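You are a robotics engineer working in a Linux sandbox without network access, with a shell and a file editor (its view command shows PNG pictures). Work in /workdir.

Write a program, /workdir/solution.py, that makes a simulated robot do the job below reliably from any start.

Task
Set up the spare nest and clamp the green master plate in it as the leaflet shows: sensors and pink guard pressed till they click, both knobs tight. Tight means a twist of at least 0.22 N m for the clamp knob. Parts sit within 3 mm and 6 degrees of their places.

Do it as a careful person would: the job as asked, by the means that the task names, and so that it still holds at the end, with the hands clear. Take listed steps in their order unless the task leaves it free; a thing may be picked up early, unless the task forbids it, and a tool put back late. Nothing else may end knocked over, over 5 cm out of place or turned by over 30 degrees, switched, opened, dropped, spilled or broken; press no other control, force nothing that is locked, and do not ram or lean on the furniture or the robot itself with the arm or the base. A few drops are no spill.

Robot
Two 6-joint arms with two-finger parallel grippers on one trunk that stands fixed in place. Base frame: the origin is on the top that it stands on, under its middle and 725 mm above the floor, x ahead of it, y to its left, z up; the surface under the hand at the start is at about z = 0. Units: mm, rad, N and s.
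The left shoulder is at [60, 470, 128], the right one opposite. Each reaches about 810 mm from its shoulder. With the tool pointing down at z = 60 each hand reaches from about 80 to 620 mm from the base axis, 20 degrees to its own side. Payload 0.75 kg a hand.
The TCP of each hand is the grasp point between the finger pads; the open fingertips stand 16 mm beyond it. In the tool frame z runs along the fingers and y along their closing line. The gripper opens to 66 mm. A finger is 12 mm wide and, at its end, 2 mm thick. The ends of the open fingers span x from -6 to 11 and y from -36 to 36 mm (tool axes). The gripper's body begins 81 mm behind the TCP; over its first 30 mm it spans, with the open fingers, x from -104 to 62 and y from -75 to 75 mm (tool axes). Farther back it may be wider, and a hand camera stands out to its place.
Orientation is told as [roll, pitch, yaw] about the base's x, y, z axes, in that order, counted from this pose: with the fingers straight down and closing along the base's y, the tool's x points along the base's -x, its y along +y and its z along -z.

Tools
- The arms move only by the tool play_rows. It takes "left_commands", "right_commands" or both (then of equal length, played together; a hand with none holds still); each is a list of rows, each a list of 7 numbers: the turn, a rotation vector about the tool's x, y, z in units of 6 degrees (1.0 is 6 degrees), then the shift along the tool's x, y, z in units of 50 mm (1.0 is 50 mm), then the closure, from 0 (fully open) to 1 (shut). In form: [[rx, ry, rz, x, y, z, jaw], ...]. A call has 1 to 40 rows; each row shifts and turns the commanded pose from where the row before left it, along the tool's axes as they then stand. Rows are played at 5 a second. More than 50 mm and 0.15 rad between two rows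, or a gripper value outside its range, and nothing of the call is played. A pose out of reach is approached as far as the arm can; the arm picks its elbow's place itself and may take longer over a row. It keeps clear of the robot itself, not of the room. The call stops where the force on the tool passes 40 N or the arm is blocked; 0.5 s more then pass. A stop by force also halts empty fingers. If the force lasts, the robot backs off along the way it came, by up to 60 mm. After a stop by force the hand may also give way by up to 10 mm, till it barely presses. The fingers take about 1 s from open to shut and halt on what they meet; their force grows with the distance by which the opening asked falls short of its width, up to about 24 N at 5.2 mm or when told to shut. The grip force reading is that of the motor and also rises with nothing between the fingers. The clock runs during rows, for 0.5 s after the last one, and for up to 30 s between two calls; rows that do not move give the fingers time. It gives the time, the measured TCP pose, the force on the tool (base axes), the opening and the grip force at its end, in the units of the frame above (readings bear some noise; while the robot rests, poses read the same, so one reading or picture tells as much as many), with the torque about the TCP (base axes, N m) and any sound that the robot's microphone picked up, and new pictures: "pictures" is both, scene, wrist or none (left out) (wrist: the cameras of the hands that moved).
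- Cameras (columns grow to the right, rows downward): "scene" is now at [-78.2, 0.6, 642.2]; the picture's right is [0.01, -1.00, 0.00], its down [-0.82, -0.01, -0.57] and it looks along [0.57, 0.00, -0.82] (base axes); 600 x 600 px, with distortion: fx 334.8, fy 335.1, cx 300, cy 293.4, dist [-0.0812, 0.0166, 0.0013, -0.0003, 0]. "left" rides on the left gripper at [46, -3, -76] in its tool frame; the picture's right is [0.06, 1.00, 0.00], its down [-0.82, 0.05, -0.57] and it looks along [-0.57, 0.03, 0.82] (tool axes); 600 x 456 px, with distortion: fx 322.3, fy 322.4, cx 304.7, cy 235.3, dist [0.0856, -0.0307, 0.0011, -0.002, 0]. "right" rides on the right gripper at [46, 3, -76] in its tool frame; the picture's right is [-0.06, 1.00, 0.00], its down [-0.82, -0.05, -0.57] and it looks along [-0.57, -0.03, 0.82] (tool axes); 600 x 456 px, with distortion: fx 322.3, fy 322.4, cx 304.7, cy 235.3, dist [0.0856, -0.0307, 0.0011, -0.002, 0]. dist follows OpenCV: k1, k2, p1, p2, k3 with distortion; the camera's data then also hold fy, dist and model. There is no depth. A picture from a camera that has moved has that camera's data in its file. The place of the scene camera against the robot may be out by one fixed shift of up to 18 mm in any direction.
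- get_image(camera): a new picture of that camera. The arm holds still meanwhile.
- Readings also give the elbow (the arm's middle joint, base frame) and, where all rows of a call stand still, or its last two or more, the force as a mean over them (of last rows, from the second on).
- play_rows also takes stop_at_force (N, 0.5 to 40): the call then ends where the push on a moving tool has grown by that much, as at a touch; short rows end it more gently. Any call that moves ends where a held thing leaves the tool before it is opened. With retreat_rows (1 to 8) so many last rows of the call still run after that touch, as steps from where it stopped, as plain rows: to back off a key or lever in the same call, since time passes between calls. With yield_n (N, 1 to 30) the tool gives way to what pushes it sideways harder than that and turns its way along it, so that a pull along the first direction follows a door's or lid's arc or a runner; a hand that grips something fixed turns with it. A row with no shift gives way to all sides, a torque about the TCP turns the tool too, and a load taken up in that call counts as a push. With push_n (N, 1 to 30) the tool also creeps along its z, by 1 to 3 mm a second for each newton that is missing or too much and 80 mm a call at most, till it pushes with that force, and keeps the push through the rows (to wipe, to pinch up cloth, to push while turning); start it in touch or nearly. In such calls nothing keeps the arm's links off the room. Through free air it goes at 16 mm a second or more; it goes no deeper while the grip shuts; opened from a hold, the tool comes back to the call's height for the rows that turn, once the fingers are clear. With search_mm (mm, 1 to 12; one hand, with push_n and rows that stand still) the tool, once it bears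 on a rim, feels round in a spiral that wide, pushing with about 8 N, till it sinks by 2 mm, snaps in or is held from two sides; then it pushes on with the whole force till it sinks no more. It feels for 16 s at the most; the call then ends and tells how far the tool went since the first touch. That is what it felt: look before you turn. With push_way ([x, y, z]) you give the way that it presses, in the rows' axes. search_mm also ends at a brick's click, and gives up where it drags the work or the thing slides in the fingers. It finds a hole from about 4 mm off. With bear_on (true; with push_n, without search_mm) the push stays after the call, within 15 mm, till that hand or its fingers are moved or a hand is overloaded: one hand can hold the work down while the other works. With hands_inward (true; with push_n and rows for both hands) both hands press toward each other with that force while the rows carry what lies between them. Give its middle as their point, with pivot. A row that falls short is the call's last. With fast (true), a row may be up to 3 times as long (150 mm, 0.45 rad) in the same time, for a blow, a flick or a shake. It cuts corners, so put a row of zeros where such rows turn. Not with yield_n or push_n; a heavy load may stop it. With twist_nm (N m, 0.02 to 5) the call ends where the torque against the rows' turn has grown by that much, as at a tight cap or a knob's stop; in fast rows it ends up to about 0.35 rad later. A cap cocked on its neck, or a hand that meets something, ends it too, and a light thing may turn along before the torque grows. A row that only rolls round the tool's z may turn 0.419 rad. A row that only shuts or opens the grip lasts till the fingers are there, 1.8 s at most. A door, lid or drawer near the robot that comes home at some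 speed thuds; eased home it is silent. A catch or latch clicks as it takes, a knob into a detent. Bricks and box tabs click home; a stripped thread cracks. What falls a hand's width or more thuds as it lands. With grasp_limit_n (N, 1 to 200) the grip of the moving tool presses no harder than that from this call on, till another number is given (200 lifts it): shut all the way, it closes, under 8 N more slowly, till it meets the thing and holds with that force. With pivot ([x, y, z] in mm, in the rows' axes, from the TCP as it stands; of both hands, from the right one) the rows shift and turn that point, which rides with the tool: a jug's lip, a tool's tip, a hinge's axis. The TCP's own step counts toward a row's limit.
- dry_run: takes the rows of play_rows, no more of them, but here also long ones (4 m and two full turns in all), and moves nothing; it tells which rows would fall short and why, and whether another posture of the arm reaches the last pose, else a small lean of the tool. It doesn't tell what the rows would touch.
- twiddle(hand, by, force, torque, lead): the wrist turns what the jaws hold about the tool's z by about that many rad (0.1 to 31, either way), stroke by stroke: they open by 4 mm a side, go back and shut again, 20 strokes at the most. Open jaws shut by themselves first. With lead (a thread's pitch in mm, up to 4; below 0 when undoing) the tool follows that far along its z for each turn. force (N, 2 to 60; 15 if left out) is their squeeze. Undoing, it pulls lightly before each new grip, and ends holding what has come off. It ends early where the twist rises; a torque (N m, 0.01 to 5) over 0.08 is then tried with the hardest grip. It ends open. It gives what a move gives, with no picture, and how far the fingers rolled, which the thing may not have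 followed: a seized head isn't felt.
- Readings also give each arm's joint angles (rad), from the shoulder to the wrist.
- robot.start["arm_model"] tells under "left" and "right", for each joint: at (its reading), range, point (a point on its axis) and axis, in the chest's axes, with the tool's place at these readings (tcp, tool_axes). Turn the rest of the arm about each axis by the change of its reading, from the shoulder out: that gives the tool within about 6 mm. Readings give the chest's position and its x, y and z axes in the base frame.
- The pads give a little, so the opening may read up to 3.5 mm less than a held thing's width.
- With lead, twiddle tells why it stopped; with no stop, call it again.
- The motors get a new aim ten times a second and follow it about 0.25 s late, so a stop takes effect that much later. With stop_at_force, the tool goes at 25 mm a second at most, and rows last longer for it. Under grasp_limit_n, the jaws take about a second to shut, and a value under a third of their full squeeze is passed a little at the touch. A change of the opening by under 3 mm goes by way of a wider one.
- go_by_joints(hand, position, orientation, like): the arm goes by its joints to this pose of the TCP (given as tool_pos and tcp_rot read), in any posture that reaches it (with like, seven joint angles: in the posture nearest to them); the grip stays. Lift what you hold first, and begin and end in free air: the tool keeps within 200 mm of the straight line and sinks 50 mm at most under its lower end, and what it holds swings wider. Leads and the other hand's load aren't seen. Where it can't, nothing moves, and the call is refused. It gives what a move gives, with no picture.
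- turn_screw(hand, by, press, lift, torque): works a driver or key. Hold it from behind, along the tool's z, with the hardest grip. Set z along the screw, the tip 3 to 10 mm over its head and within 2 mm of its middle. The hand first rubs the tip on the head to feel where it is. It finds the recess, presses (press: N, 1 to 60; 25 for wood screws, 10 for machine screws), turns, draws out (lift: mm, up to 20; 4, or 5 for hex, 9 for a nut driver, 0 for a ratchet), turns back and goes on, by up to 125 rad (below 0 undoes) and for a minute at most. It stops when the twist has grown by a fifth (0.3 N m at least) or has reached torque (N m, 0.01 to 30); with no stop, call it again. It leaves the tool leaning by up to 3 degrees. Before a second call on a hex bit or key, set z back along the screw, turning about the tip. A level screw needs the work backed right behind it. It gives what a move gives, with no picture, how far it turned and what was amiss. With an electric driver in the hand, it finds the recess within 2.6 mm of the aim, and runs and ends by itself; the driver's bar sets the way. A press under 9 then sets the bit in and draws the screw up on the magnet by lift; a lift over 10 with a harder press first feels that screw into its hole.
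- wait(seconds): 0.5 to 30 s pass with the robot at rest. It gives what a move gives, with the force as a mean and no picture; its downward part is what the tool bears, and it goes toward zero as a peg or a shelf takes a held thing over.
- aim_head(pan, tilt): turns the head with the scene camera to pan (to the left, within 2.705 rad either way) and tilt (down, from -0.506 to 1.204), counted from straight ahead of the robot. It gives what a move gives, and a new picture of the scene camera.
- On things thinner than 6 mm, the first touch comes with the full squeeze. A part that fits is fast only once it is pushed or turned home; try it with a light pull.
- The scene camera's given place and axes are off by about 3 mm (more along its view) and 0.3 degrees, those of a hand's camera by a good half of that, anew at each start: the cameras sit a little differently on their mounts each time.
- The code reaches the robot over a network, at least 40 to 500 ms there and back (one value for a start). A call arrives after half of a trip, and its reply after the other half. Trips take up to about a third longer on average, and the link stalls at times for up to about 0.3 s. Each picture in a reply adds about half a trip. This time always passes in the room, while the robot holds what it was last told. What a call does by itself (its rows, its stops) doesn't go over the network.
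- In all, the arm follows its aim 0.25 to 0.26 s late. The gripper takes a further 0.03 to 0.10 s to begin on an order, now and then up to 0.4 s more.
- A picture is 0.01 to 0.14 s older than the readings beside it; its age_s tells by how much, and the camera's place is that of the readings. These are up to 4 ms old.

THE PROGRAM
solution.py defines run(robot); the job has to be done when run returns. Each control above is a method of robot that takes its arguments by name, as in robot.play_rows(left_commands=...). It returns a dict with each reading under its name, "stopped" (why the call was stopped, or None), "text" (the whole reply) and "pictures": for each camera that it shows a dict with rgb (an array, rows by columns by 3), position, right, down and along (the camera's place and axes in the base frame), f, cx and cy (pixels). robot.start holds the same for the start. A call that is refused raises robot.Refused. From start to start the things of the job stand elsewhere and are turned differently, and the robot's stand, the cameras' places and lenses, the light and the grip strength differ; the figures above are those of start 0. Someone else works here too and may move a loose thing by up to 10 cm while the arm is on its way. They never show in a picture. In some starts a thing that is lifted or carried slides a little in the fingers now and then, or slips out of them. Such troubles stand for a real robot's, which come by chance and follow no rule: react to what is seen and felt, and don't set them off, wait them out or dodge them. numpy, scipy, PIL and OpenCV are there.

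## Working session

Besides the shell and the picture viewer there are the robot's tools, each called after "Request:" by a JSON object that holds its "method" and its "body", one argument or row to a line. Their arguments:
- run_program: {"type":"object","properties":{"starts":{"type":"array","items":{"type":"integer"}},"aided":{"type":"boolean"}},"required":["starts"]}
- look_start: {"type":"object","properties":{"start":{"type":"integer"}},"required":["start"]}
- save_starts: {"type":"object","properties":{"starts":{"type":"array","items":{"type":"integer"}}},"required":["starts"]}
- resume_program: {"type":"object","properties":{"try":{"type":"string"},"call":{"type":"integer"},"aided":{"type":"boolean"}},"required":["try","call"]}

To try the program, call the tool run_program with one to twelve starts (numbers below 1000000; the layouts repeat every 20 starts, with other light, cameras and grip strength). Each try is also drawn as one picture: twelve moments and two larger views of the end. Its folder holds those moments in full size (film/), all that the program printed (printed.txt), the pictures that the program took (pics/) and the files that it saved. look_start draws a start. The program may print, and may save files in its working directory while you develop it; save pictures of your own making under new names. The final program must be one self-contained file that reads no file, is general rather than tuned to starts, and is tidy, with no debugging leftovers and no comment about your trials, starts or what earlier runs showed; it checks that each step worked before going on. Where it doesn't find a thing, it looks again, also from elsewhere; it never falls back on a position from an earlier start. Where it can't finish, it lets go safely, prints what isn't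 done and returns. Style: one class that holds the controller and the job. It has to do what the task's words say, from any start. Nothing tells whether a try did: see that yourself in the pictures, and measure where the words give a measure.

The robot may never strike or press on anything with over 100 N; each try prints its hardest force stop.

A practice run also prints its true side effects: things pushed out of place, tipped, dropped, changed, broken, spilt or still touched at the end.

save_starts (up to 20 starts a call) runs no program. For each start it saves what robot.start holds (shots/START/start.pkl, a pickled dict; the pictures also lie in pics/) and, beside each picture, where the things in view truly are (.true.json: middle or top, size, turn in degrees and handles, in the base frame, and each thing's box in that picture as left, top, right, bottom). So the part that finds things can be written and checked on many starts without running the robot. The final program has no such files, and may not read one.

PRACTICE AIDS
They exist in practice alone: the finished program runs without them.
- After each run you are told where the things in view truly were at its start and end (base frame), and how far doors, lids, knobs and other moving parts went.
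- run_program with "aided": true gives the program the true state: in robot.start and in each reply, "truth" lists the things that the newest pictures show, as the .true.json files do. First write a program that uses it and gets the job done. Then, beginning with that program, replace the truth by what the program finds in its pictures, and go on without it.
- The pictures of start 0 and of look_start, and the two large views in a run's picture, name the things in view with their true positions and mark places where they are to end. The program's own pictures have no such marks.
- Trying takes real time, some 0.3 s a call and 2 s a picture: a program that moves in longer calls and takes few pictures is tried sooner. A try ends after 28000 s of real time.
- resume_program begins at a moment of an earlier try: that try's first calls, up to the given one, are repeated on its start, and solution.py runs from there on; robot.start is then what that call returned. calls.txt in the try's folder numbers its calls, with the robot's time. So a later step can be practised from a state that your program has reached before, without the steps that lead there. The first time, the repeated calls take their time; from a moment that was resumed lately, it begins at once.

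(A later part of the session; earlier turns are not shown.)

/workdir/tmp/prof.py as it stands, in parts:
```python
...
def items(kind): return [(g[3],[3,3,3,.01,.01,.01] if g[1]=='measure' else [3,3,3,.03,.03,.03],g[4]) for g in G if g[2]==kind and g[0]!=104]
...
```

```bash
cd /workdir && cat src/o_search.py; cat dev/aid.py dev/rec.py
```

```text
    # ------------------------------------------------------------------------ searching

    def supports(self):
        return [thing for thing in self.things() if thing.kind in ("nest", "rack", "plate") or self.seat_of(thing)]

    def seat_of(self, part):
        return next((seat for step in self.steps for seat in step if seat.part is part), None)

    def loose_parts(self, *kinds):
        return [part for part in self.things() if part.kind in (kinds or KINDS) and not self.seat_of(part)]

    def open_seats(self):
        return [seat for step in self.steps for seat in step if not seat.part]

    def lacking(self, least=SURE):
        """The kinds of which fewer parts are known, as surely as this, than seats are open."""
        wanted = [seat.kind for seat in self.open_seats()]
        return {kind for kind in wanted if sum(part.quality > least for part in self.loose_parts(kind)) < wanted.count(kind)}

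    def forget(self, part):
        self.parts = [other for other in self.parts if other is not part]

    def overview(self):
        """A picture of the scene camera with both arms out of the way, and the bench's tint in it."""
        for hand in HANDS:
            self.park(hand)
        view = view_of(self.robot.get_image(camera="scene")["pictures"]["scene"], self.scene_pose)
        return view, np.median(bench_tint(view, self.nest), 0)

    def find_furniture(self):
        """Finds the bench, the rack and the plate on its rails, and adds what stands fixed."""
        view, tint = self.overview()
        blue = ~widened(~colour_masks(view, tint)["bench"], 3)
        _, labels, sizes, _ = cv2.connectedComponentsWithStats(blue.astype(np.uint8))
        ground = at_height(view, np.argwhere(blue & (sizes[labels, 4] > 400))[:, ::-1], 0)[:, :2]
        bench = np.array([np.maximum(ground.min(0), [10, -700]), np.minimum(ground.max(0), [800, 700])])
        bases = [(arm.shoulder + arm.errors[9:12]) * [1, 1, 0] for arm in self.arms.values()]
        middle = np.mean([arm.errors[9:11] for arm in self.arms.values()], 0)
        fixed = [thing_of("pole", POLE, shift(*middle)), thing_of("wall", WALL, shift(bench[1, 0] + 8))]
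        self.sill = bench[1, 0] + 8 - SILL_DEPTH
        fixed += [thing_of("base", ARM_BASE, shift(*base)) for base in bases]
        scene = scene_of(view, tint, bench, [])
        account_for(scene, self.furniture + fixed)
        rack, plate = find_large(scene, RACK, 24, [0.5, 0.002, 0.002]), find_large(scene, SHAPES["plate"], 48, [18, 0.002, 0.002])
        self.note('large', view, rack, plate)
        if min(rack.share, plate.share) < 0.35:
            raise RuntimeError("the scene camera did not find the rack and the plate")
        self.furniture += fixed + [thing_of("rack", RACK, rack.pose), thing_of("rails", RAILS, plate.pose @ shift(z=-plate.pose[2, 3]))]
        self.parts, self.bench, self.last_seen = [thing_of("plate", SHAPES["plate"], plate.pose, RAISED)], bench, rack.pose[:3, 3] - [120, 0, 0]

    def find_plate(self):
        view, tint = self.overview()
        scene = scene_of(view, tint, self.bench, [])
        account_for(scene, [thing for thing in self.furniture if thing.kind == "leaflet"])
        fit = find_large(scene, SHAPES["plate"], 48, [18, 0.1, 0.1])
        self.note('large', view, fit)
        if fit.share < 0.35:
            raise RuntimeError("the scene camera did not find the plate")
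        self.parts.append(thing_of("plate", SHAPES["plate"], fit.pose, RAISED))

    def look_over(self, point, reach, hands=HANDS, whim=0.0):
        """Brings the hand that is best placed for it to where its camera has the point in clear view; gives that hand."""
        relief, options = relief_of(self.things()), []
        for hand in hands:
            arm = self.arms[hand]
            target = carry(arm.mount, [0, -0.2 * reach, reach])
            tools = np.array([reaching(arm.shoulder, point, lean, roll) @ shift(*-target)
                              for lean in np.arange(-0.4, 0.65, 0.1) for roll in span(2.7, 0.3)])
            costs = 0.3 * self.strain(hand, shift(z=-APPROACH) @ tools) + 100 * (unit((tools @ arm.mount)[:, :3, 3] - point)[:, 2] - 0.9) ** 2
            costs += 0.1 * np.abs(joints_for(arm.shoulder, tools)[:, 5] - arm.q[5]) + 0.2 * (hand != self.hand)
            costs += whim * np.tile(self.dice.random(19), 11) + 0.001 * np.linalg.norm(point - arm.shoulder)
            costs[headroom(np.maximum(relief.wide, np.float32(CLUTTER_HEIGHT - 20)), tools, np.r_[finger_points(FULL_OPENING), BODY_POINTS]) < 20] = np.inf
            options.append((costs.min(), hand, tools[costs.argmin()]))
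        cost, hand, tool = min(options, key=lambda option: option[0])
        if np.isinf(cost):
            return self.look_over(point, reach + 50, hands, whim) if reach < 300 else None
        self.park(OTHER[hand])
        self.arms[hand].jaw = 0.0
        self.travel(hand, tool)
        return hand

    def examine(self, point, reach, whim=0.0):
        hand = self.look_over(point, reach, whim=whim)
        if hand:
            self.observe(hand, self.look(hand), on_nest=distance(NEST, carry(inverse(self.nest.pose), point)) < 40)

    def surplus(self):
        """The kinds of which more parts are known than seats are open."""
        wanted = [seat.kind for seat in self.open_seats()]
        return {part.kind for part in self.loose_parts() if len(self.loose_parts(part.kind)) > wanted.count(part.kind)}

    def unexplained_spots(self):
        """Where the scene camera shows something that no known thing accounts for, and that could be a lacking part."""
        view, tint = self.overview()
        scene = scene_of(view, tint, self.bench, [])
        allowed = scene.over_bench
        for _ in range(20):
            account_for(scene, self.things())
            seed, width = widest_patch(scene, self.lacking(0), allowed)
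            if not width:
                break
            allowed = allowed & (np.linalg.norm(scene.grid - seed, axis=-1) * scene.scale > 45)
            yield at_height(view, [seed], 15)[0] * [1, 1, 0]

    def doubtful_spots(self):
        """Where a part is not known for sure, or could be a lacking part of the same colour."""
        examined = []
        for _ in range(14):
            colours = {KINDS[kind].colour for kind in self.lacking(0)}
            middles = [carry(part.pose, KINDS[part.kind].middle) for part in self.loose_parts()
                       if part.quality <= SURE or part.kind in self.surplus() and KINDS[part.kind].colour in colours]
            middles = [middle for middle in middles if all(np.linalg.norm(middle - point) > 25 for point in examined)]
            examined += middles[:1]
            yield from middles[:1]

    def all_spots(self):
        """A grid over the bench, outward from where a part was last seen."""
        corner = self.last_seen[:2] + self.dice.uniform(-85, 85, 2)
        grid = np.stack(np.meshgrid(corner[0] + span(680, 170), corner[1] + span(1190, 170)), -1).reshape(-1, 2)
        grid = grid[((grid > self.bench[0] - 20) & (grid < self.bench[1] + 20)).all(1)].clip(self.bench[0] + 80, self.bench[1] - 80)
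        yield from sorted(np.c_[grid, np.zeros(len(grid))], key=lambda point: np.linalg.norm(point - self.last_seen))

    def search(self, laps):
        """Looks over the bench, at the likely spots first and from new sides in each lap, till no part is lacking."""
        for lap in range(laps):
            spots = chain([self.last_seen * [1, 1, 0]], self.unexplained_spots(), carry(self.nest.pose, corners(0, 0, 0, 60, 80)),
                          self.all_spots() if lap % 2 else ())
            while self.lacking(0) and self.has_time and (point := next(spots, None)) is not None:
                self.examine(point, 280 if lap % 4 < 2 else 230, whim=min(lap, 1))
            for point in self.doubtful_spots():
                self.examine(point, 190, whim=min(lap, 1))
            if not self.lacking(0) or not self.has_time:
                return
            for part in self.loose_parts():
                part.range = np.inf

    def observe(self, hand, view, on_nest=False):
        """Brings the list of loose parts up to date with a view; on_nest also seeks grey parts on the nest."""
        scene = scene_of(view, self.arms[hand].tint, self.bench, self.supports())
        if on_nest:
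            scene.odd = odd_patches(view, scene.colours, self.nest) & ~union(silhouettes(view, self.supports()[1:]).values(), view.free)
        doubtful = []
        for part in self.loose_parts():
            kind = KINDS[part.kind]
            middle = carry(part.pose, kind.middle)
            reach = np.linalg.norm(middle - view.pose[:3, 3])
            if part.kind == "plate" or reach > 380 or sample(view.free, project(view, middle[None]))[0] < 1:
                continue
            account_for(scene, self.things(part))
            in_view, coloured, _ = agreement(scene, kind, part.pose)
            if in_view > 0.5 and coloured < 0.15:
                self.forget(part)
            elif in_view > 0.8 and reach / in_view < 1.15 * part.range:
                scene.news[kind.colour] |= scene.colours[kind.colour]
                again = fit_part(scene, kind, part.pose, part.spread)
                if again.quality > 0.9 or again.quality > part.quality:
                    vars(part).update(vars(again))
                if again.quality <= 0.9:
                    doubtful.append((part, again.quality))
        for part, _ in doubtful:
            self.forget(part)
        account_for(scene, self.things())
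        self.parts += new_parts(scene, {seat.kind: 1.0 if seat.kind in self.lacking() else 0.5
                                        for seat in self.open_seats() if seat.kind != "plate"})
        for part, quality in doubtful:
            part.quality = (part.quality + quality) / 2
            if part.quality > 0.6 and agreement(scene, KINDS[part.kind], part.pose)[0] > 0.6:
                self.parts.append(part)
        for part in sorted(self.loose_parts(), key=lambda part: part.quality):
            if part.quality <= SURE and part.kind in self.surplus() - self.lacking():
                self.forget(part)
        self.note('observed', view)

    # ------------------------------------------------------------------------ the job

    def in_the_way(self, seat):
        """The loose parts that lie on the seat or, for the plate, where it would cover them."""
        shape, pose = (PLATE_SPACE, self.nest.pose) if seat.kind == "plate" else (KINDS[seat.kind].shape, seat.pose)
        return [part for part in self.loose_parts()
                if part.kind != "plate" and distance(shape, carry(inverse(pose) @ part.pose, KINDS[part.kind].points)).min() < 3]

    def next_move(self, seats):
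        """The plan for the hardest of these seats, or for a part that has to make way first."""
        plans = []
        for seat in seats:
            parts, alike = self.in_the_way(seat), [other for other in seats if other.kind == seat.kind]
            if parts and (parts[0].kind != seat.kind or seat.kind == "knob"):
                return self.with_room(self.plan(parts[0], [seat] * (parts[0].kind == seat.kind)))
            spare = [other for other in alike if other is not seat and seat.kind in ("pin", "post") and not self.in_the_way(other)]
            parts = parts or sorted(self.loose_parts(seat.kind), key=lambda part: -part.quality)[:len(alike)]
            plans.append(min((self.plan(part, [seat, *spare]) for part in parts), key=lambda plan: plan.cost))
        return self.with_room(max(plans, key=lambda plan: plan.cost if plan.first_cost < TIGHT_COST else -plan.cost))

    def with_room(self, plan):
        """The plan itself or, where loose parts hem its part in, a plan that takes one of those away."""
        if plan.first_cost < TIGHT_COST:
            return plan
        others = sorted((part for part in self.loose_parts() if part is not plan.part and part.kind != "plate"),
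                        key=lambda part: np.linalg.norm(part.pose[:3, 3] - plan.part.pose[:3, 3]))
        for count, other in enumerate(others[:6], 1):
            if self.plan(plan.part, plan.seats, others[:count]).first_cost < TIGHT_COST:
                return min(plan, self.plan(other), key=lambda option: option.first_cost)
        return plan

    def advance(self):
        """Does the next thing that the job needs; tells whether there is more that can be done."""
        if not self.nest:
            for hand in HANDS:
                self.park(hand)
            self.find_nest()
        for hand in HANDS:
            if self.arms[hand].tint is None:
                self.calibrate(hand)
        if self.bench is None:
            self.find_furniture()
        if "plate" in self.lacking(0):
            self.find_plate()
        seats = next(filter(None, ([seat for seat in step if not seat.part] for step in self.steps)))
        needed = {seat.kind for seat in seats}
        if self.lacking(0) - (self.not_found - needed):
            self.search(laps=4 if self.lacking(0) & needed and self.not_found else 2)
            if self.lacking(0) & needed & self.not_found:
                return False
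            self.not_found = self.lacking(0)
            return True
        plan = self.next_move(seats)
        if np.isinf(plan.cost):
            self.examine(plan.start[:3, 3], 200, whim=1.0)
            raise RuntimeError(f"there is no way to move the {plan.part.kind}")
        self.move(plan)
        return bool(self.open_seats())

    def free_hand(self):
        """After a setback: gets the hand that moved last empty and clear of everything."""
        hand, arm = self.hand, self.arms[self.hand]
        if arm.held and arm.opening < 3:
            self.last_seen = carry(self.tool(hand) @ arm.grip, KINDS[arm.held.kind].middle)
            self.forget(arm.held)
            arm.held = None
        if not arm.held and arm.jaw == 1:
            self.set_opening(hand, arm.opening + FINGER_PLAY, rest=2)
        if self.tool(hand)[2, 3] < 150:
            self.lift(hand, 35)
        if arm.held:
            self.get_rid_of(hand)

    def run(self):
        going_on, troubled = True, False
        while (going_on or troubled) and len(self.mishaps) < MOST_SETBACKS + 3:
            try:
                if troubled:
                    self.free_hand()
                    going_on, troubled = len(self.mishaps) < MOST_SETBACKS, False
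                else:
                    going_on = self.has_time and self.advance()
            except (RuntimeError, self.robot.Refused) as setback:
                self.note('setback', setback)
                print(f"Setback: {setback}")
                self.mishaps.append((self.hand, self.tool(self.hand)))
                troubled = True
        self.finish()

    def finish(self):
        for hand in HANDS:
            try:
                self.set_opening(hand, FULL_OPENING)
                self.arms[hand].held = None
                self.park(hand)
            except (RuntimeError, self.robot.Refused) as setback:
                print(f"The {hand} arm is not parked: {setback}")
        left = [seat.kind for seat in self.open_seats()] if self.steps else ["all steps"]
        print("Not done: " + ", ".join(left) if left else "The nest is set up and the plate is clamped.")


def run(robot):
    NestJob(robot).run()

import os, pickle, time
def dbg_draw(view, shape, pose, name, text=''):
    P = project(view, carry(pose, outline(view, shape, pose)[:, 0]))
    im = np.ascontiguousarray(view.rgb[..., ::-1]).astype('u1')
    if len(P) == 0: P = np.array([[300., 228.]])
    c = (P.min(0)+P.max(0))/2; r = max(np.ptp(P, axis=0).max()/2+22, 40); k = 170/r; o = c-r
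    im = cv2.warpAffine(im, np.array([[k, 0, -o[0]*k], [0, k, -o[1]*k]]), (340, 340), flags=cv2.INTER_LINEAR)
    for u in P: cv2.circle(im, tuple(np.round((u-o)*k*8).astype(int)), 5, (0, 255, 0), -1, cv2.LINE_AA, 3)
    im = np.ascontiguousarray(im[::-1, ::-1]); cv2.putText(im, name+' '+text, (4, 14), 0, .45, (0, 255, 255), 1, cv2.LINE_AA)
    cv2.imwrite(f'dbg_{name}.jpg', im)
class Exp(NestJob):
    known = ()
    def log(self, *a):
        print(self.robot.n, *a, file=open('notes.txt', 'a'))
    def look(self, hand):
        v = NestJob.look(self, hand); a = self.arms[hand]
        pickle.dump((self.robot.n, hand, v.pose, self.tool(hand), a.opening, self.nest.pose, [(p.kind, p.pose) for p in self.parts], a.held and (a.held.kind, a.grip)), open('looks.pkl', 'ab'))
        return v
    def advance(self):
        self.snap(); return NestJob.advance(self)
    def take_readings(self, reply):
        NestJob.take_readings(self, reply); self.has_time &= getattr(self.robot, 'n', 0) < 1000
    def snap(self):
        pickle.dump((self.robot.n, {k: v for k, v in vars(self).items() if k not in ('robot',)}), open('states.pkl', 'ab'))
    def listen(self, reply):
        NestJob.listen(self, reply)
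        if reply.get('heard') and hasattr(self.robot, 'n'): self.log('HEARD', reply['heard'])
    def note(self, what, *a):
        if what in ('measure', 'held', 'nest', 'sits'):
            view, part, fit = a
            self.log('   ', what, part.kind, 'share %.2f n %d' % (fit.share, fit.count), 'step', fit.step[:3], np.degrees(fit.step[3:]))
            dbg_draw(view, part.shape, fit.pose, '%04d_%s' % (self.robot.n, what), '%.2f' % fit.share)
        elif what == 'risk':
            if a[1][0] > 60:
                T = np.concatenate([self.swept(a[0], *leg) for leg in zip(a[1][1], a[1][1][1:])])
                g = [headroom(m, T, a[3]).min() for m in (a[2].near, a[2].exact)]+[sill_gap(self.sill, T).min()]
                if g[1] < 5 or g[2] < 5: self.log('    risk %.0f near %.0f exact %.0f sill %.0f' % (a[1][0], *g), T[0, :3, 3].round(), T[-1, :3, 3].round())
        elif what == 'pre': self.log('   ', what, a[1][:3], np.degrees(a[1][3:]))
        elif what == 'at':
            d = -self.miss(*a[1:]); self.log('    ', a[0], d[:3], np.degrees(d[3:]))
        elif what == 'fingers': self.log(what, a[0], a[1].share, a[1].step[:3])
        elif what == 'large': self.log(what, *[('%.2f' % f.share, f.pose[:3, 3]) for f in a[1:]])
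        elif what == 'setback': self.log('SETBACK', a[0], self.tool(self.hand)[:3, 3])
        elif what == 'stroke':
            h, seat, start, stopped = a
            self.log('     stroke', self.tool(h)[:3, 3]-seat.pose[:3, 3], '%.2f' % (self.arms[h].q[5]-start), stopped, self.arms[h].opening, self.robot.last[h+'_torque'])
        elif what == 'plan':
            p = a[0]
            self.log('PLAN', p.part.kind, p.hand, 'cost %.1f' % p.cost+' SKEW %.1f' % p.skew*bool(p.skew)+' TIGHT'*bool(p.first_cost > 8), 'lean %.0f %.0f' % tuple(np.degrees(np.arccos(-(x@p.grasp.tool)[2, 2])) for x in (p.start, p.goal)), 'w', p.grasp.width, p.start[:3, 3].round(), p.goal[:3, 3].round(), 'seat' if p.seat else 'rest', p.is_last, 't %.0f cpu %.0f' % (self.robot.last['time_s'], time.process_time()))
        elif what == 'observed':
            def tag(p): return '%s%s q%.2f t%.0f' % (p.kind, p.pose[:3, 3].round(), p.quality, np.degrees(np.arccos(np.clip(p.pose[2, 2], -1, 1))))
            new = [tag(p) for p in self.parts if not any(p is k for k in self.known)]; gone = [tag(k) for k in self.known if not any(p is k for p in self.parts)]
            self.log('    obs', a[0].pose[:3, 3].round(), 'seeds', len(new_parts.log), *(['NEW', *new] if new else []), *(['GONE', *gone] if gone else [])); self.known = list(self.parts); new_parts.log.clear()
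def run(robot):
    j = Exp(robot)
    try: j.run()
    except Exception:
        import traceback; j.log(traceback.format_exc()); raise
    j.log('END', [s.kind for s in j.open_seats()]); j.snap()


import pickle as _pickle, time as _time, traceback as _tb
np.set_printoptions(precision=2, suppress=True, linewidth=220)
class _Rec:
    def __init__(s, robot):
        s._r = robot; s.start = robot.start; s.Refused = robot.Refused; s.n = 0; s.last = robot.start
        s._f = open('calls.pkl', 'wb'); s._put('start', {}, robot.start)
    def _put(s, name, k, o):
        if isinstance(o, dict):
            o = dict(o); o['pictures'] = {c: {**p, 'rgb': cv2.imencode('.png', np.asarray(p['rgb']))[1] if name == 'start' else None} for c, p in (o.get('pictures') or {}).items()}
        _pickle.dump((name, k, o), s._f); s._f.flush()
    def __getattr__(s, name):
        def call(**k):
            s.n += 1
            try: o = getattr(s._r, name)(**k)
            except s.Refused as e:
                s._put(name, k, str(e)); raise
            s._put(name, k, o); s.last = {**s.last, **o}; return o
        return call
_run = run
def run(robot):
    _run(robot if 'replay' in vars(type(robot)) else _Rec(robot))
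```

```bash
cd /workdir && cat tmp/stops.py tmp/kn.py; cat dev/util.py; python tmp/stops.py 020_start117; grep -n "PLAN knob" runs/020_start117/notes.txt
```

```text
import sys; sys.path.insert(0,'/workdir/dev')
from util import *
for d in sys.argv[1:]:
    L=calls('/workdir/runs/'+d); k=0
    for i,(n,a,o) in enumerate(L):
        if isinstance(o,dict) and o.get('stopped') and 'torque' not in o['stopped']:
            h='left' if 'left_commands' in a else 'right'
            T=tool_reading(o,h); P=carry(T,BODY_POINTS); j=P[:,0].argmax()
            k+=1
            if k>9: continue
            print(d,i,h,len(a[h+'_commands']),o['stopped'][11:80].replace('the force on the tool passed its limit','F'),'pos',T[:3,3].round(),'x',T[:3,0],'z',T[:3,2],'maxx %.0f'%P[j,0],'F',o[h+'_contact_force'],'M',o[h+'_torque'])
import sys; sys.path.insert(0,'/workdir/dev')
from util import *
import re
for d in sys.argv[1:]:
    L=calls('/workdir/runs/'+d)
    for l in open(f'/workdir/runs/{d}/notes.txt'):
        if ' sunk ' in l:
            n=int(l.split()[0]); print(d,l.strip())
            h='left' if 'left_commands' in L[n][1] else 'right'; T0=tool_reading(L[n][2],h)
            for i in range(n,n+3):
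                nm,a,o=L[i]
                if h+'_commands' not in a: break
                T=tool_reading(o,h); 
                print('   ',i,len(a[h+'_commands']),'d',(T[:3,3]-T0[:3,3]).round(1),'z',(T[:3,2]-T0[:3,2])[:2],'q6 %.2f'%o[h+'_joint angles'][-1],'w',o[h+'_grip_width'],'F',o[h+'_contact_force'],'M',o[h+'_torque'],o.get('heard'),(o['stopped'] or '')[11:50])
import sys,glob,pickle,json,os,time
open('/tmp/all_src.py','w').write(''.join(open(f).read() for f in sorted(glob.glob('/workdir/src/[a-z]_*.py')))); exec(compile(open('/tmp/all_src.py').read(),'/tmp/all_src.py','exec'))
sys.path.insert(0,'/workdir/lib')
np.set_printoptions(precision=2,suppress=True,linewidth=220)
def start(i): return pickle.load(open(f'/workdir/shots/{i}/start.pkl','rb'))
def truth(i):
    T={}
    for cam in ['scene','left','right']:
        for t in json.load(open(f'/workdir/shots/{i}/pics/000_{cam}.true.json'))['things']: T[(t['name'],tuple(t['centre']))]=t
    return list(T.values())
def tile(ims,cols,f='/workdir/tmp/a.png'):
    h=max(i.shape[0] for i in ims);w=max(i.shape[1] for i in ims)
    ims=[cv2.copyMakeBorder(i,0,h-i.shape[0],0,w-i.shape[1],0) for i in ims]; ims+=[ims[0]*0]*((-len(ims))%cols)
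    cv2.imwrite(f,np.vstack([np.hstack(ims[i:i+cols]) for i in range(0,len(ims),cols)]))
def draw(view,items,scale=1,crop=None,pad=25):
    im=np.ascontiguousarray(view.rgb[...,::-1]).astype('u1'); o=np.zeros(2)
    if crop is not None:
        c=project(view,crop[0]); r=crop[1]; o=np.round(c-r)
        im=cv2.warpAffine(im,np.array([[scale,0,-o[0]*scale],[0,scale,-o[1]*scale]],float),(int(2*r*scale),)*2,flags=cv2.INTER_CUBIC)
    elif scale!=1: im=cv2.warpAffine(im,np.array([[scale,0,0],[0,scale,0]],float),(int(im.shape[1]*scale),int(im.shape[0]*scale)),flags=cv2.INTER_LINEAR)
    for k,(shape,pose) in enumerate(items):
        e=outline(view,shape,pose)
        for u in project(view,carry(pose,e[:,0])): cv2.circle(im,tuple(np.round((u-o)*scale*8).astype(int)),6,[(0,255,0),(0,255,255),(255,0,255)][k%3],-1,cv2.LINE_AA,3)
    return np.ascontiguousarray(im[::-1,::-1]) if view.rgb.shape[0]<600 else im
def label(im,t): return cv2.putText(im,str(t),(4,14),0,.45,(0,255,255),1,cv2.LINE_AA)
def calls(d):
    f=open(d+'/calls.pkl','rb'); L=[]
    while True:
        try: L.append(pickle.load(f))
        except Exception: break
    files={c:[x for x in sorted(glob.glob(f'{d}/pics/*_{c}.png'),key=lambda x:int(x.split('/')[-1].split('_')[0])) if '/000_' not in x] for c in ('left','right','scene')}
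    for n,a,o in L[1:]:
        if isinstance(o,dict):
            for c,p in o['pictures'].items(): p['file']=files[c].pop(0) if files[c] else None
    return L
def pic(L,n):
    while not L[n][2]["pictures"]: n-=1
    (c,p),=L[n][2]['pictures'].items(); im=cv2.imread(p['file'])
    return label(np.ascontiguousarray(im if c=='scene' else im[::-1,::-1]),n)
class Done(BaseException): pass
class Replay:
    replay=1
    class Refused(Exception): pass
    def __init__(s,d,upto=10**9,strict=True):
        s.d=d; s.L=calls(d); s.n=0; s.start=s.L[0][2]; s.upto=upto; s.last=s.start; s.strict=strict
        for p in s.start['pictures'].values(): p['rgb']=cv2.imdecode(p['rgb'],1)
    def __getattr__(s,name):
        def call(**k):
            s.n+=1
            if s.n>=len(s.L) or s.n>s.upto: raise Done()
            n,a,o=s.L[s.n]
            if n!=name: print('diverged at',s.n,n,name); raise Done()
            if isinstance(o,str): raise s.Refused(o)
            for c,p in o['pictures'].items(): p['rgb']=cv2.imread(p['file'])[...,::-1]
            s.last={**s.last,**o}
            return o
        return call
class Fake:
    """ideal arms, start pictures only: for catching errors before a run"""
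    replay=1
    class Refused(Exception): pass
    def __init__(s,i):
        s.start=start(i); s.n=0; s.T={h:tool_reading(s.start,h) for h in HANDS}; s.o=dict(s.start); s.last=s.start; s.rows=0
        s.start['truth']=truth(i); s.Q={}
    def get_image(s,camera): s.n+=1; return {'pictures':{camera:s.start['pictures'][camera]},'truth':s.start['truth']}
    def twiddle(s,**k): return s.play_rows()
    def play_rows(s,**k):
        s.n+=1
        for h in HANDS:
            for r in k.get(h+'_commands',[]):
                s.rows+=1; s.T[h]=s.T[h]@shift(*np.array(r[3:6])*50)@turn(*np.array(r[:3])*np.radians(6)); s.o[h+'_grip_width']=66*(1-r[6])
            sh=np.array([60,470 if h=='left' else -470,128.]); c=joints_for(sh,s.T[h]); b,f=dead_band(c); s.Q[h]=q=np.clip(s.Q.get(h,c),c-f,c-b); T=arm_frames(sh,q)[2]
            s.o[h+'_tool_pos']=T[:3,3].tolist(); s.o[h+'_tcp_rot']=Rotation.from_matrix((T@TOOL_DOWN)[:3,:3]).as_euler('xyz').tolist()
        return dict(s.o)
def states(d):
    f=open(f'/workdir/runs/{d}/states.pkl','rb')
    while True:
        try: yield pickle.load(f)
        except Exception: return
def job(d,n=0):
    for k,S in states(d):
        if k>=n: break
    j=NestJob.__new__(NestJob); vars(j).update(S); j.n=k
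    for t in j.parts: t.shape=SHAPES[t.kind]
    for t in j.furniture: t.shape={'nest':NEST,'leaflet':LEAFLET,'pole':POLE,'wall':WALL,'base':ARM_BASE,'rack':RACK,'rails':RAILS}[t.kind]
    return j
020_start117 690 right 4 row 4 (right hand): F at 40 N (t pos [407. -79. 114.] x [ 0.37  0.93 -0.01] z [-0.02 -0.   -1.  ] maxx 488 F [1.3, 1.3, -0.3] M [-0.15, 0.19, 0.02]
020_start117 691 right 5 row 4 (right hand): F at 40 N (t pos [407. -80. 120.] x [ 0.38  0.92 -0.03] z [-0.03 -0.02 -1.  ] maxx 488 F [10.4, 10.7, 14.2] M [-0.32, 0.55, 0.01]
020_start117 692 right 5 row 5 (right hand): F at 40 N (t pos [407. -81. 122.] x [ 0.39  0.92 -0.06] z [-0.06 -0.04 -1.  ] maxx 491 F [13.7, 14.0, 11.6] M [-0.3, 0.47, -0.03]
020_start117 693 right 5 row 5 (right hand): F at 40 N (t pos [407. -80. 123.] x [ 0.4   0.91 -0.11] z [-0.09 -0.08 -0.99] maxx 494 F [7.1, 9.2, 4.3] M [-0.2, 0.31, 0.0]
020_start117 694 right 5 row 5 (right hand): F at 40 N (t pos [408. -80. 124.] x [ 0.4   0.9  -0.15] z [-0.12 -0.12 -0.99] maxx 497 F [16.6, 18.9, 12.1] M [-0.31, 0.34, -0.05]
020_start117 695 right 5 row 5 (right hand): F at 40 N (t pos [408. -79. 124.] x [ 0.41  0.89 -0.19] z [-0.14 -0.15 -0.98] maxx 500 F [18.2, 19.8, 11.6] M [-0.25, 0.36, -0.03]
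020_start117 696 right 7 row 7 (right hand): the held thing left the tool; the commanded pose  pos [ 407. -100.  123.] x [ 0.4   0.86 -0.33] z [-0.23 -0.25 -0.94] maxx 509 F [-10.4, -12.9, -5.7] M [0.54, -0.53, 0.0]
020_start117 698 right 6 row 4 (right hand): F at 96 N (t pos [ 416. -104.  119.] x [ 0.42  0.85 -0.33] z [-0.22 -0.25 -0.94] maxx 517 F [12.3, 7.5, 2.8] M [0.4, -0.53, 0.0]
020_start117 699 right 6 row 4 (right hand): F at 40 N (t pos [ 415. -105.  120.] x [ 0.41  0.85 -0.33] z [-0.22 -0.25 -0.94] maxx 516 F [-15.7, -17.1, -7.3] M [1.16, -1.22, 0.02]
278:500 PLAN knob left cost 2.8 lean 0 0 w 34 [187. 114.   0.] [110. 260.   0.] rest True t 1024 cpu 52
355:634 PLAN knob left cost 0.5 lean 0 0 w 34 [110. 260.   0.] [429. 182.  78.] seat True t 1283 cpu 62
374:672 PLAN knob right cost 0.5 lean 0 0 w 34 [ 286. -274.    0.] [429. -82.  78.] seat True t 1373 cpu 63
```

```bash
cd /workdir && sed -n 355,410p runs/020_start117/notes.txt | cut -c1-230; for d in runs/020_*; do echo $d; grep -A1 " started" $d/notes.txt | grep -v "^--" | cut -c1-120; done
```

```text
634 PLAN knob left cost 0.5 lean 0 0 w 34 [110. 260.   0.] [429. 182.  78.] seat True t 1283 cpu 62
637     measure knob share 0.69 n 73 step [-0.47  0.62 -0.19] [0.   0.01 0.24]
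637     obs [ 95. 306. 156.] seeds 0
640     pre [-0.11 -0.59  1.02] [-0.4  -0.05 -0.04]
643     held knob share 0.55 n 45 step [-0.25 -0.   -0.06] [ 0.01 -0.8   0.  ]
645     held knob share 0.62 n 50 step [-0.16  0.14  0.32] [ 0.03 -0.62 -0.01]
645     nest nest share 0.52 n 35 step [ 0.06  0.23 -0.17] [-0.03 -0.04  0.06]
649      above [-0.51  0.3  15.41] [-0.64 -0.82 -0.09]
651      started [-0.73  0.95  6.47] [  -3.01    3.08 -155.38]
653      pulled [-0.97  0.85  6.89] [  -3.27    3.42 -155.33]
656      stroke [ 1.29 -0.32 35.9 ] 5.58 False 32.3 [0.24, -0.1, 0.07]
659      stroke [-0.39  0.59 31.11] 5.57 False 32.3 [0.32, 0.21, 0.06]
661      stroke [-1.19  1.16 31.44] 5.57 False 32.9 [-0.24, -0.24, -0.01]
663      stroke [-1.49  0.95 31.74] 5.57 False 32.5 [-0.42, 0.25, 0.04]
665      stroke [-1.79  1.13 32.57] 5.58 False 32.3 [-0.28, 0.24, 0.05]
667      stroke [-0.56 -0.69 33.3 ] 3.78 True 32.6 [0.1, 0.3, -0.66]
669      stroke [-0.06  0.78 33.03] -0.00 True 32.2 [0.23, 0.13, -0.02]
672     nest nest share 0.74 n 23 step [ 0.83  0.14 -0.6 ] [0.06 0.   0.05]
672     sits knob share 0.72 n 76 step [-0.4   0.59  0.38] [-0.5  -0.48 -0.  ]
672 PLAN knob right cost 0.5 lean 0 0 w 34 [ 286. -274.    0.] [429. -82.  78.] seat True t 1373 cpu 63
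675     measure knob share 0.67 n 70 step [ 0.38  0.21 -0.01] [ 0.01 -0.01 -0.05]
675     obs [ 254. -305.  158.] seeds 0
678     pre [-0.65  0.06  1.29] [-0.16  0.39 -0.03]
681     held knob share 0.63 n 49 step [-0.01 -0.11  0.12] [-0.02 -1.28  0.  ]
683     held knob share 0.65 n 51 step [-0.1  -0.05  0.17] [ 0.   -0.29  0.  ]
683     nest nest share 0.68 n 34 step [-1.92 -0.66 -2.52] [0.06 0.06 0.1 ]
687      above [-1.18 -0.28 11.01] [ 0.53 -0.22 -0.17]
689      started [-0.78 -0.59  6.37] [  -2.37   -2.17 -157.58]
690 SETBACK the right arm was stopped: stopped in row 4 (right hand): the force on the tool passed its limit at 40 N (the readings are from after the stop); the commanded pose is now the measured one [428.6  -82.6  113.92]
691 SETBACK the right arm was stopped: stopped in row 4 (right hand): the force on the tool passed its limit at 40 N (the readings are from after the stop); the commanded pose is now the measured one [428.13 -83.76 120.31]
692 SETBACK the right arm was stopped: stopped in row 5 (right hand): the force on the tool passed its limit at 40 N (the readings are from after the stop); the commanded pose is now the measured one [428.28 -84.1  122.99]
693 SETBACK the right arm was stopped: stopped in row 5 (right hand): the force on the tool passed its limit at 40 N (the readings are from after the stop); the commanded pose is now the measured one [428.74 -83.58 123.66]
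694 SETBACK the right arm was stopped: stopped in row 5 (right hand): the force on the tool passed its limit at 40 N (the readings are from after the stop); the commanded pose is now the measured one [429.41 -83.13 125.01]
695 SETBACK the right arm was stopped: stopped in row 5 (right hand): the force on the tool passed its limit at 40 N (the readings are from after the stop); the commanded pose is now the measured one [430.07 -82.25 125.34]
696 SETBACK the right arm was stopped: stopped in row 7 (right hand): the held thing left the tool; the commanded pose is now the measured one [ 428.41 -102.16  125.42]
698 SETBACK the right arm was stopped: stopped in row 4 (right hand): the force on the tool passed its limit at 96 N (the readings are from after the stop); the commanded pose is now the measured one [ 437.14 -106.89  121.16]
699 SETBACK the right arm was stopped: stopped in row 4 (right hand): the force on the tool passed its limit at 40 N (the readings are from after the stop); the commanded pose is now the measured one [ 436.23 -107.33  122.55]
700 SETBACK the right arm was stopped: stopped in row 5 (right hand): the force on the tool passed its limit at 40 N (the readings are from after the stop); the commanded pose is now the measured one [ 438.39 -112.29  115.76]
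703     obs [369.  -5. 272.] seeds 1 GONE knob[ 286. -273.    0.] q0.94 t0
707     obs [ 288. -120.  260.] seeds 1
709     obs [ 394. -107.  261.] seeds 1
712     obs [387. 199. 257.] seeds 1
714     obs [278. 211. 260.] seeds 0
717     obs [312. -86. 262.] seeds 1
721     obs [263. -97. 261.] seeds 1
723     obs [347. -65. 251.] seeds 2
726     obs [404.  42. 261.] seeds 0
728     obs [298.  33. 263.] seeds 0
731     obs [343. -60. 260.] seeds 1
733     obs [268.  21. 257.] seeds 1 NEW knob[ 492. -101.   45.] q0.65 t124
735     obs [409. -90. 213.] seeds 2 GONE knob[ 492. -101.   45.] q0.65 t124
737     obs [314. -88. 260.] seeds 1
741     obs [ 288. -121.  260.] seeds 1
743     obs [ 394. -107.  260.] seeds 1
746     obs [383. 196. 261.] seeds 1
748     obs [276. 212. 261.] seeds 1
runs/020_start100
559      started [1.02 0.9  6.41] [   2.73    2.44 -156.84]
561      pulled [0.84 0.88 6.37] [   1.4     1.48 -156.93]
599      started [-0.48  0.18  6.59] [  -1.1     0.67 -151.17]
601      pulled [-1.76  0.36  8.7 ] [  -1.61    1.01 -151.42]
runs/020_start101
764      started [0.13 0.39 6.89] [  -2.25   -0.7  -142.25]
766      pulled [-0.01  0.03  7.55] [  -3.42   -1.49 -142.41]
818      started [ 0.47 -0.67  6.77] [   0.53   -0.59 -153.25]
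820      pulled [-0.78 -0.2   9.89] [  -0.1    -0.09 -153.49]
runs/020_start102
590      started [-0.09 -0.54  4.86] [  -2.76   -3.38 -171.4 ]
592      pulled [-0.26 -0.85  5.04] [  -3.92   -4.75 -171.87]
643      started [-0.1   0.48  5.99] [  -1.05    1.61 -158.41]
645      pulled [-1.1   0.98  8.68] [  -1.61    2.1  -158.47]
runs/020_start103
702      started [-0.79  0.52  5.68] [  -1.75    2.7  -152.37]
704      pulled [-1.7   0.64  7.85] [  -2.43    3.36 -152.02]
739      started [-0.89 -0.58  5.22] [  -3.32   -2.36 -159.65]
741      pulled [-1.04 -0.75  5.23] [  -4.43   -3.18 -159.67]
runs/020_start104
605      started [-0.43  0.3   5.53] [  -2.59    3.06 -154.77]
607      pulled [-1.21  1.    8.35] [  -3.21    3.69 -154.45]
643      started [-0.62 -0.51  5.2 ] [  -2.26   -1.99 -162.14]
645      pulled [-1.25 -1.51  7.59] [  -2.68   -2.49 -161.89]
runs/020_start105
763      started [0.38 0.25 7.73] [  -2.27   -2.21 -152.83]
765      pulled [ 0.28 -0.26  7.88] [  -3.71   -3.62 -152.71]
817      started [-1.28  0.38  5.07] [  -2.49    1.69 -165.93]
819      pulled [-1.49  0.59  5.55] [  -3.25    2.42 -166.12]
runs/020_start109
512      started [-0.62  0.05  5.82] [  -2.      2.02 -153.76]
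514      pulled [-0.74  0.11  6.33] [  -2.28    2.2  -154.03]
550      started [0.32 0.38 7.73] [  -1.36   -1.21 -159.23]
552      pulled [0.16 0.01 7.78] [  -2.64   -2.81 -159.17]
runs/020_start110
runs/020_start111
534      started [-0.48  0.03  5.66] [  -1.2     0.73 -150.45]
536      pulled [-2.03  0.54  8.69] [  -1.65    1.48 -150.46]
578      started [-0.68  0.54  4.81] [   1.12   -0.01 -153.37]
580      pulled [-0.75  0.24  4.92] [   0.59   -0.22 -153.52]
runs/020_start113
630      started [ 2.66 -0.95  6.69] [   3.79   -4.17 -155.35]
632      pulled [ 1.72 -1.17  8.62] [   3.7    -3.57 -155.61]
670      started [0.87 0.33 7.76] [   0.22    0.3  -152.78]
672      pulled [0.65 0.28 7.87] [  -0.75   -0.37 -152.87]
runs/020_start117
651      started [-0.73  0.95  6.47] [  -3.01    3.08 -155.38]
653      pulled [-0.97  0.85  6.89] [  -3.27    3.42 -155.33]
689      started [-0.78 -0.59  6.37] [  -2.37   -2.17 -157.58]
690 SETBACK the right arm was stopped: stopped in row 4 (right hand): the force on the tool passed its limit at 40 N (th
runs/020_start119
535      started [ 1.24 -1.42  5.55] [   3.39   -3.93 -152.64]
537      pulled [-0.07 -0.49  8.7 ] [   2.93   -3.19 -152.87]
576      started [-2.05 -1.48  3.44] [  -4.17   -3.46 -154.76]
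578      pulled [-2.22 -1.93  3.56] [  -5.16   -4.31 -154.96]
```

```bash
cd /workdir && for d in runs/020_*; do echo "== $d $(tail -1 $d/notes.txt | cut -c1-80) $(grep PLAN $d/notes.txt | tail -1 | grep -o 't [0-9]* cpu.*')"; grep "SETBACK" $d/notes.txt | sed 's/(the readings.*measured one//; s/; the commanded pose is now the measured one//' | cut -c1-190 | head -8; done; python tmp/stops.py 020_start101 020_start102 020_start103 020_start104 020_start110 020_start119
```

```text
== runs/020_start100 647 END [] t 1308 cpu 57
128 SETBACK the short block did not go into its seat [325.41 138.65  81.84]
== runs/020_start101 917 END [] t 1858 cpu 78
225 SETBACK the sensor did not go into its seat [344.21  36.79  37.31]
288 SETBACK the sensor did not go into its seat [353.04  39.35  79.16]
297 SETBACK the sensor no longer lies as it did [ 241.93 -249.57   84.11]
884 SETBACK the guard did not go into its seat [404.47  68.06  92.11]
== runs/020_start102 689 END [] t 1336 cpu 69
137 SETBACK the medium block has slipped out of the fingers [ 379.81 -349.84   83.98]
165 SETBACK the short block has slipped out of the fingers [ 215.01 -194.36   82.95]
== runs/020_start103 781 END [] t 1647 cpu 60
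128 SETBACK the right arm was stopped: stopped in row 24 (right hand): the arm was blocked (arm near the robot's body) [ 185.79 -407.5   128.52]
395 SETBACK the post did not go into its seat [513.01 105.82  91.42]
486 SETBACK the post did not go into its seat [513.31 105.58  94.58]
== runs/020_start104 761 END [] t 1448 cpu 60
181 SETBACK the medium block did not go into its seat [398.92  76.03  70.65]
216 SETBACK the medium block did not go into its seat [397.96  68.55  79.65]
727 SETBACK the guard did not go into its seat [394.     1.54  94.51]
732 SETBACK the right arm was stopped: stopped in row 3 (right hand): the force on the tool passed its limit at 47 N  [ 149.22 -223.06   18.37]
== runs/020_start105 863 END [] t 1744 cpu 71
160 SETBACK the medium block did not go into its seat [415.31 119.53  85.03]
197 SETBACK the short block no longer lies as it did [ 230.57 -173.81   81.78]
288 SETBACK the short block did not go into its seat [331.27 127.94  82.86]
354 SETBACK the short block did not go into its seat [331.96 132.63  81.09]
381 SETBACK the short block no longer lies as it did [176.83 298.08  82.61]
== runs/020_start109 598 END [] t 1342 cpu 49
== runs/020_start110 920 END ['collar', 'knob', 'knob', 'guard'] t 1402 cpu 62
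135 SETBACK the sensor no longer lies as it did [  93.17 -141.88   66.06]
138 SETBACK the sensor no longer lies as it did [ 216.72 -152.17   66.61]
586 SETBACK the right arm was stopped: stopped in row 10 (right hand): the held thing left the tool [418.34 -84.32 107.06]
== runs/020_start111 622 END [] t 1244 cpu 61
559 SETBACK the knob no longer lies as it did [ 135.03 -148.93   79.43]
== runs/020_start113 715 END [] t 1370 cpu 69
== runs/020_start117 857 END ['knob', 'guard'] t 1373 cpu 63
193 SETBACK the short block did not go into its seat [346.26 132.15  85.43]
245 SETBACK the medium block has slipped out of the fingers [240.15   0.27  86.55]
690 SETBACK the right arm was stopped: stopped in row 4 (right hand): the force on the tool passed its limit at 40 N  [428.6  -82.6  113.92]
691 SETBACK the right arm was stopped: stopped in row 4 (right hand): the force on the tool passed its limit at 40 N  [428.13 -83.76 120.31]
692 SETBACK the right arm was stopped: stopped in row 5 (right hand): the force on the tool passed its limit at 40 N  [428.28 -84.1  122.99]
693 SETBACK the right arm was stopped: stopped in row 5 (right hand): the force on the tool passed its limit at 40 N  [428.74 -83.58 123.66]
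694 SETBACK the right arm was stopped: stopped in row 5 (right hand): the force on the tool passed its limit at 40 N  [429.41 -83.13 125.01]
695 SETBACK the right arm was stopped: stopped in row 5 (right hand): the force on the tool passed its limit at 40 N  [430.07 -82.25 125.34]
== runs/020_start119 626 END [] t 1512 cpu 60
173 SETBACK the short block did not go into its seat [320.92 136.12  83.16]
183 SETBACK the short block no longer lies as it did [ 121.98 -172.91   81.93]
602 SETBACK the fingers closed to 30 mm on the guard [ 106.6  -264.28   20.15]
020_start101 286 right 8 row 8 (right hand): F at 40 N (t pos [338.  26.  30.] x [0.48 0.49 0.73] z [ 0.48  0.55 -0.68] maxx 374 F [0.8, -0.9, 1.0] M [0.01, -0.12, 0.09]
020_start103 128 right 25 row 24 (right hand): the arm was blocked (arm near the robot's body); pos [ 195. -417.  130.] x [-0.63  0.63  0.45] z [-0.33  0.31 -0.89] maxx 325 F [0.9, -1.4, -7.0] M [0.06, -0.22, -0.04]
020_start103 320 left 5 row 2 (left hand): F at 51 N (th pos [156. 299.  18.] x [0.47 0.88 0.01] z [-0.06  0.04 -1.  ] maxx 239 F [-2.8, 2.9, 0.0] M [-0.25, -0.29, -0.05]
020_start104 732 right 4 row 3 (right hand): F at 47 N (t pos [ 158. -226.   18.] x [-0.3  -0.94 -0.17] z [ 0.06  0.16 -0.98] maxx 233 F [-3.1, -3.2, 0.4] M [0.23, -0.26, 0.05]
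020_start110 586 right 25 row 10 (right hand): the held thing left the tool; the commanded pose pos [411. -85. 109.] x [-0.53 -0.85 -0.  ] z [-0.03  0.03 -1.  ] maxx 494 F [2.0, 2.3, 1.4] M [0.08, -0.07, 0.01]
020_start119 602 right 2 row 1 (right hand): F at 40 N (t pos [ 114. -277.   20.] x [-0.29 -0.9  -0.34] z [ 0.07  0.33 -0.94] maxx 189 F [-5.7, -0.5, 4.2] M [0.11, -0.16, -0.04]
```

```bash
cd /workdir && cat > tmp/seg.sh <<'E'
#!/bin/sh
# seg.sh run from to
awk -v a=$2 -v b=$3 '$1>=a && $1<=b' /workdir/runs/$1/notes.txt | cut -c1-${4:-150}
E
chmod +x tmp/seg.sh; tmp/seg.sh 020_start100 70 150
```

```text
70     held sensor share 0.62 n 34 step [-1.77  0.1   0.36] [-0.    2.56  0.01]
72     held sensor share 0.66 n 37 step [-0.25  0.02  0.76] [-0.02  0.38  0.01]
72     nest nest share 0.79 n 86 step [0.68 0.01 0.27] [ 0.01 -0.02 -0.03]
76      above [ 0.16  0.56 17.19] [ 0.61 -0.68  0.12]
77      stirred [0.92 0.86 5.06] [ 0.32 -0.2  -0.22]
79 HEARD snap
79      pressed 1 [ 2.22  1.7  -2.04] [ 0.39 -0.29 -0.36]
82     nest nest share 0.89 n 86 step [ 0.28  0.27 -0.76] [-0.04  0.1   0.01]
82     sits sensor share 0.82 n 67 step [ 0.34  0.24 -0.66] [-0.37  0.3   0.  ]
82 PLAN sensor right cost 0.4 lean 5 5 w 18 [ 329. -393.    0.] [353.  26.   5.] seat True t 170 cpu 21
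84     measure sensor share 0.81 n 76 step [ 0.09 -0.3  -0.08] [ 0.01 -0.07  0.6 ]
84     obs [ 286. -373.  150.] seeds 0
87     pre [-0.47  1.26  0.62] [ 0.18  0.67 -0.02]
90     held sensor share 0.56 n 25 step [-0.76  0.1  -0.76] [-0.02  3.42  0.01]
92     held sensor share 0.57 n 25 step [-0.36  0.01 -0.03] [-0.02 -0.72  0.  ]
92     nest nest share 0.79 n 111 step [ 0.45 -0.19 -0.35] [-0.06  0.04  0.02]
95      above [-0.77 -0.75 15.94] [ 0.83 -0.5   0.03]
96      stirred [0.12 0.1  6.29] [ 0.74 -0.21 -0.01]
97 HEARD snap
100     nest nest share 0.87 n 240 step [ 0.3   0.1  -0.85] [-0.01  0.    0.01]
100     sits sensor share 0.88 n 82 step [-0.5  -0.82 -0.55] [-2.73  1.65 -0.  ]
100 PLAN long block left cost 8.4 lean 50 50 w 14.0 [ 324. -213.    0.] [150. 300.   0.] rest False t 205 cpu 22
103     measure long block share 0.83 n 39 step [ 3.03  1.67 -0.54] [-0.01  0.01  0.02]
103     obs [ 320. -118.   94.] seeds 0
106     pre [ 0.12 -0.76  0.02] [0.22 0.2  0.2 ]
109     held long block share 0.70 n 14 step [-0.77 -0.04  0.25] [-0.01 -0.11 -0.04]
109     held long block share 0.65 n 13 step [ 0.16 -0.04 -0.09] [-0.02  0.04 -0.02]
111     held long block share 0.65 n 13 step [-0.52 -0.17  0.05] [-0.08  0.06 -0.12]
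111     held long block share 0.65 n 13 step [-0.53 -0.17  0.06] [-0.08  0.04 -0.12]
115 PLAN short block right cost 3.2 lean 25 25 w 22.0 [ 625. -424.    0.] [327. 138.   4.] seat True t 242 cpu 24
118     measure short block share 0.51 n 23 step [-0.56  5.03  0.05] [ 0.02  0.01 -1.77]
118     obs [ 556. -435.  134.] seeds 1
123     pre [ 0.18 -0.37  0.57] [ 0.02 -0.03  0.2 ]
126     held short block share 0.76 n 29 step [ 0.23  0.04 -0.51] [ 0.   -0.15  0.04]
128     held short block share 0.70 n 26 step [1.73 0.11 0.04] [ 0.05 -3.34  0.03]
128     nest nest share 0.96 n 67 step [ 0.27  0.98 -0.54] [0.03 0.1  0.09]
128 SETBACK the short block did not go into its seat [325.41 138.65  81.84]
131     held short block share 0.73 n 27 step [-0.09  0.    0.  ] [ 0.01  0.27 -0.02]
135 PLAN medium block right cost 3.1 lean 0 0 w 18.0 [ 288. -462.   50.] [200. -40.  50.] rest False t 282 cpu 26
137     measure medium block share 0.71 n 48 step [-0.14  0.77 -0.08] [ 0.02  0.02 -0.04]
137     obs [ 258. -494.  159.] seeds 1 NEW pin[ 334. -288.    0.] q0.86 t0 GONE pin[ 334. -292.   -0.] q0.90 t0
140     pre [0.01 0.22 0.7 ] [-0.03  0.47 -0.09]
143     held medium block share 0.69 n 34 step [-0.58  0.09  0.36] [ 0.06 -0.4   0.05]
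145     held medium block share 0.78 n 38 step [-0.33  0.15 -1.38] [-0.    0.25  0.04]
149 PLAN short block right cost 2.8 lean 24 25 w 22.0 [ 238. -242.   50.] [327. 138.  54.] seat True t 307 cpu 27
```

```bash
cd /workdir && cat > tmp/att.py <<'E'
import sys,glob,re,collections
R=collections.defaultdict(list)
for d in sorted(glob.glob('/workdir/runs/'+sys.argv[1]+'*')):
    cur=None
    for l in open(d+'/notes.txt'):
        if ' PLAN ' in l:
            m=re.match(r'(\d+) PLAN (.*) (left|right) cost.* lean (\d+) (\d+) w ([\d.]+)',l)
            cur=None
            if ' seat ' in l: cur=[d.split('start')[1],m[1],m[3][0],m[5],m[6],0,'']; R[m[2]].append(cur)
        elif cur and ' above ' in l: cur[5]+=1
        elif cur and 'SETBACK' in l: cur[6]='!' if 'did not go' in l else '?'
for k,v in R.items():
    print(k, 'attempts', dict(sorted(collections.Counter(c[5] for c in v if c[5]).items())))
    print('    ',' | '.join('%s@%s %s l%s w%.0f n%d%s'%(c[0],c[1],c[2],c[3],float(c[4]),c[5],c[6]) for c in v if c[5]>2 or c[6]=='!' or (len(sys.argv)>2 and sys.argv[2] in k)))
E
python tmp/att.py 020 block
```

```text
sensor attempts {1: 22, 2: 2, 4: 1, 8: 1}
     101@136 r l40 w18 n8! | 101@232 r l40 w18 n4!
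short block attempts {1: 12, 2: 1, 8: 3}
     100@115 r l25 w22 n0! | 100@149 r l25 w22 n1 | 101@348 r l25 w22 n1 | 102@156 r l25 w22 n0? | 102@173 r l25 w22 n1 | 103@127 r l25 w22 n0? | 103@129 r l25 w22 n1 | 104@114 r l20 w40 n1 | 105@195 r l25 w22 n0? | 105@236 l l0 w22 n8! | 105@295 l l0 w22 n8! | 105@379 l l0 w40 n0? | 105@396 l l0 w40 n1 | 109@90 r l25 w22 n1 | 110@191 r l25 w22 n1 | 111@115 r l25 w22 n1 | 113@194 r l25 w22 n1 | 117@126 r l25 w22 n8! | 117@200 r l25 w22 n1 | 119@145 r l25 w22 n2! | 119@180 l l25 w22 n0? | 119@184 r l25 w22 n1
medium block attempts {1: 11, 2: 1, 4: 2, 8: 1}
     100@168 l l5 w18 n1 | 101@367 l l5 w18 n1 | 102@213 l l5 w18 n4 | 103@168 l l5 w18 n1 | 104@137 r l25 w18 n4! | 104@188 r l25 w18 n2! | 104@259 l l5 w18 n1 | 105@94 r l35 w18 n8! | 105@361 l l5 w18 n1 | 109@109 l l5 w18 n1 | 110@210 l l5 w18 n1 | 111@156 l l5 w18 n1 | 113@213 l l10 w18 n1 | 117@237 l l5 w18 n0? | 117@252 l l5 w18 n1 | 119@204 l l5 w18 n1
long block attempts {1: 10, 4: 1, 5: 1}
     100@188 l l5 w14 n1 | 101@390 l l10 w14 n1 | 102@192 l l10 w14 n1 | 103@148 l l5 w14 n1 | 104@238 l l15 w14 n1 | 105@213 l l0 w14 n1 | 109@132 l l10 w14 n1 | 110@229 l l5 w14 n4 | 111@134 l l5 w14 n1 | 113@232 l l5 w14 n5 | 117@217 l l0 w14 n1 | 119@126 l l25 w14 n1
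pin attempts {1: 35, 2: 1}
     
post attempts {1: 35, 3: 1, 8: 2}
     103@321 l l40 w16 n8! | 103@416 l l40 w16 n8! | 105@520 r l30 w16 n3
pillar attempts {1: 23, 2: 1}
     
plate attempts {1: 12}
     
finger attempts {1: 19, 2: 3, 3: 1, 4: 1}
     100@407 l l10 w22 n4 | 105@643 r l0 w22 n3
collar attempts {1: 24}
     
knob attempts {1: 22}
     
guard attempts {1: 10, 3: 1, 5: 1}
     101@840 r l20 w26 n3! | 104@664 r l10 w26 n5?
```

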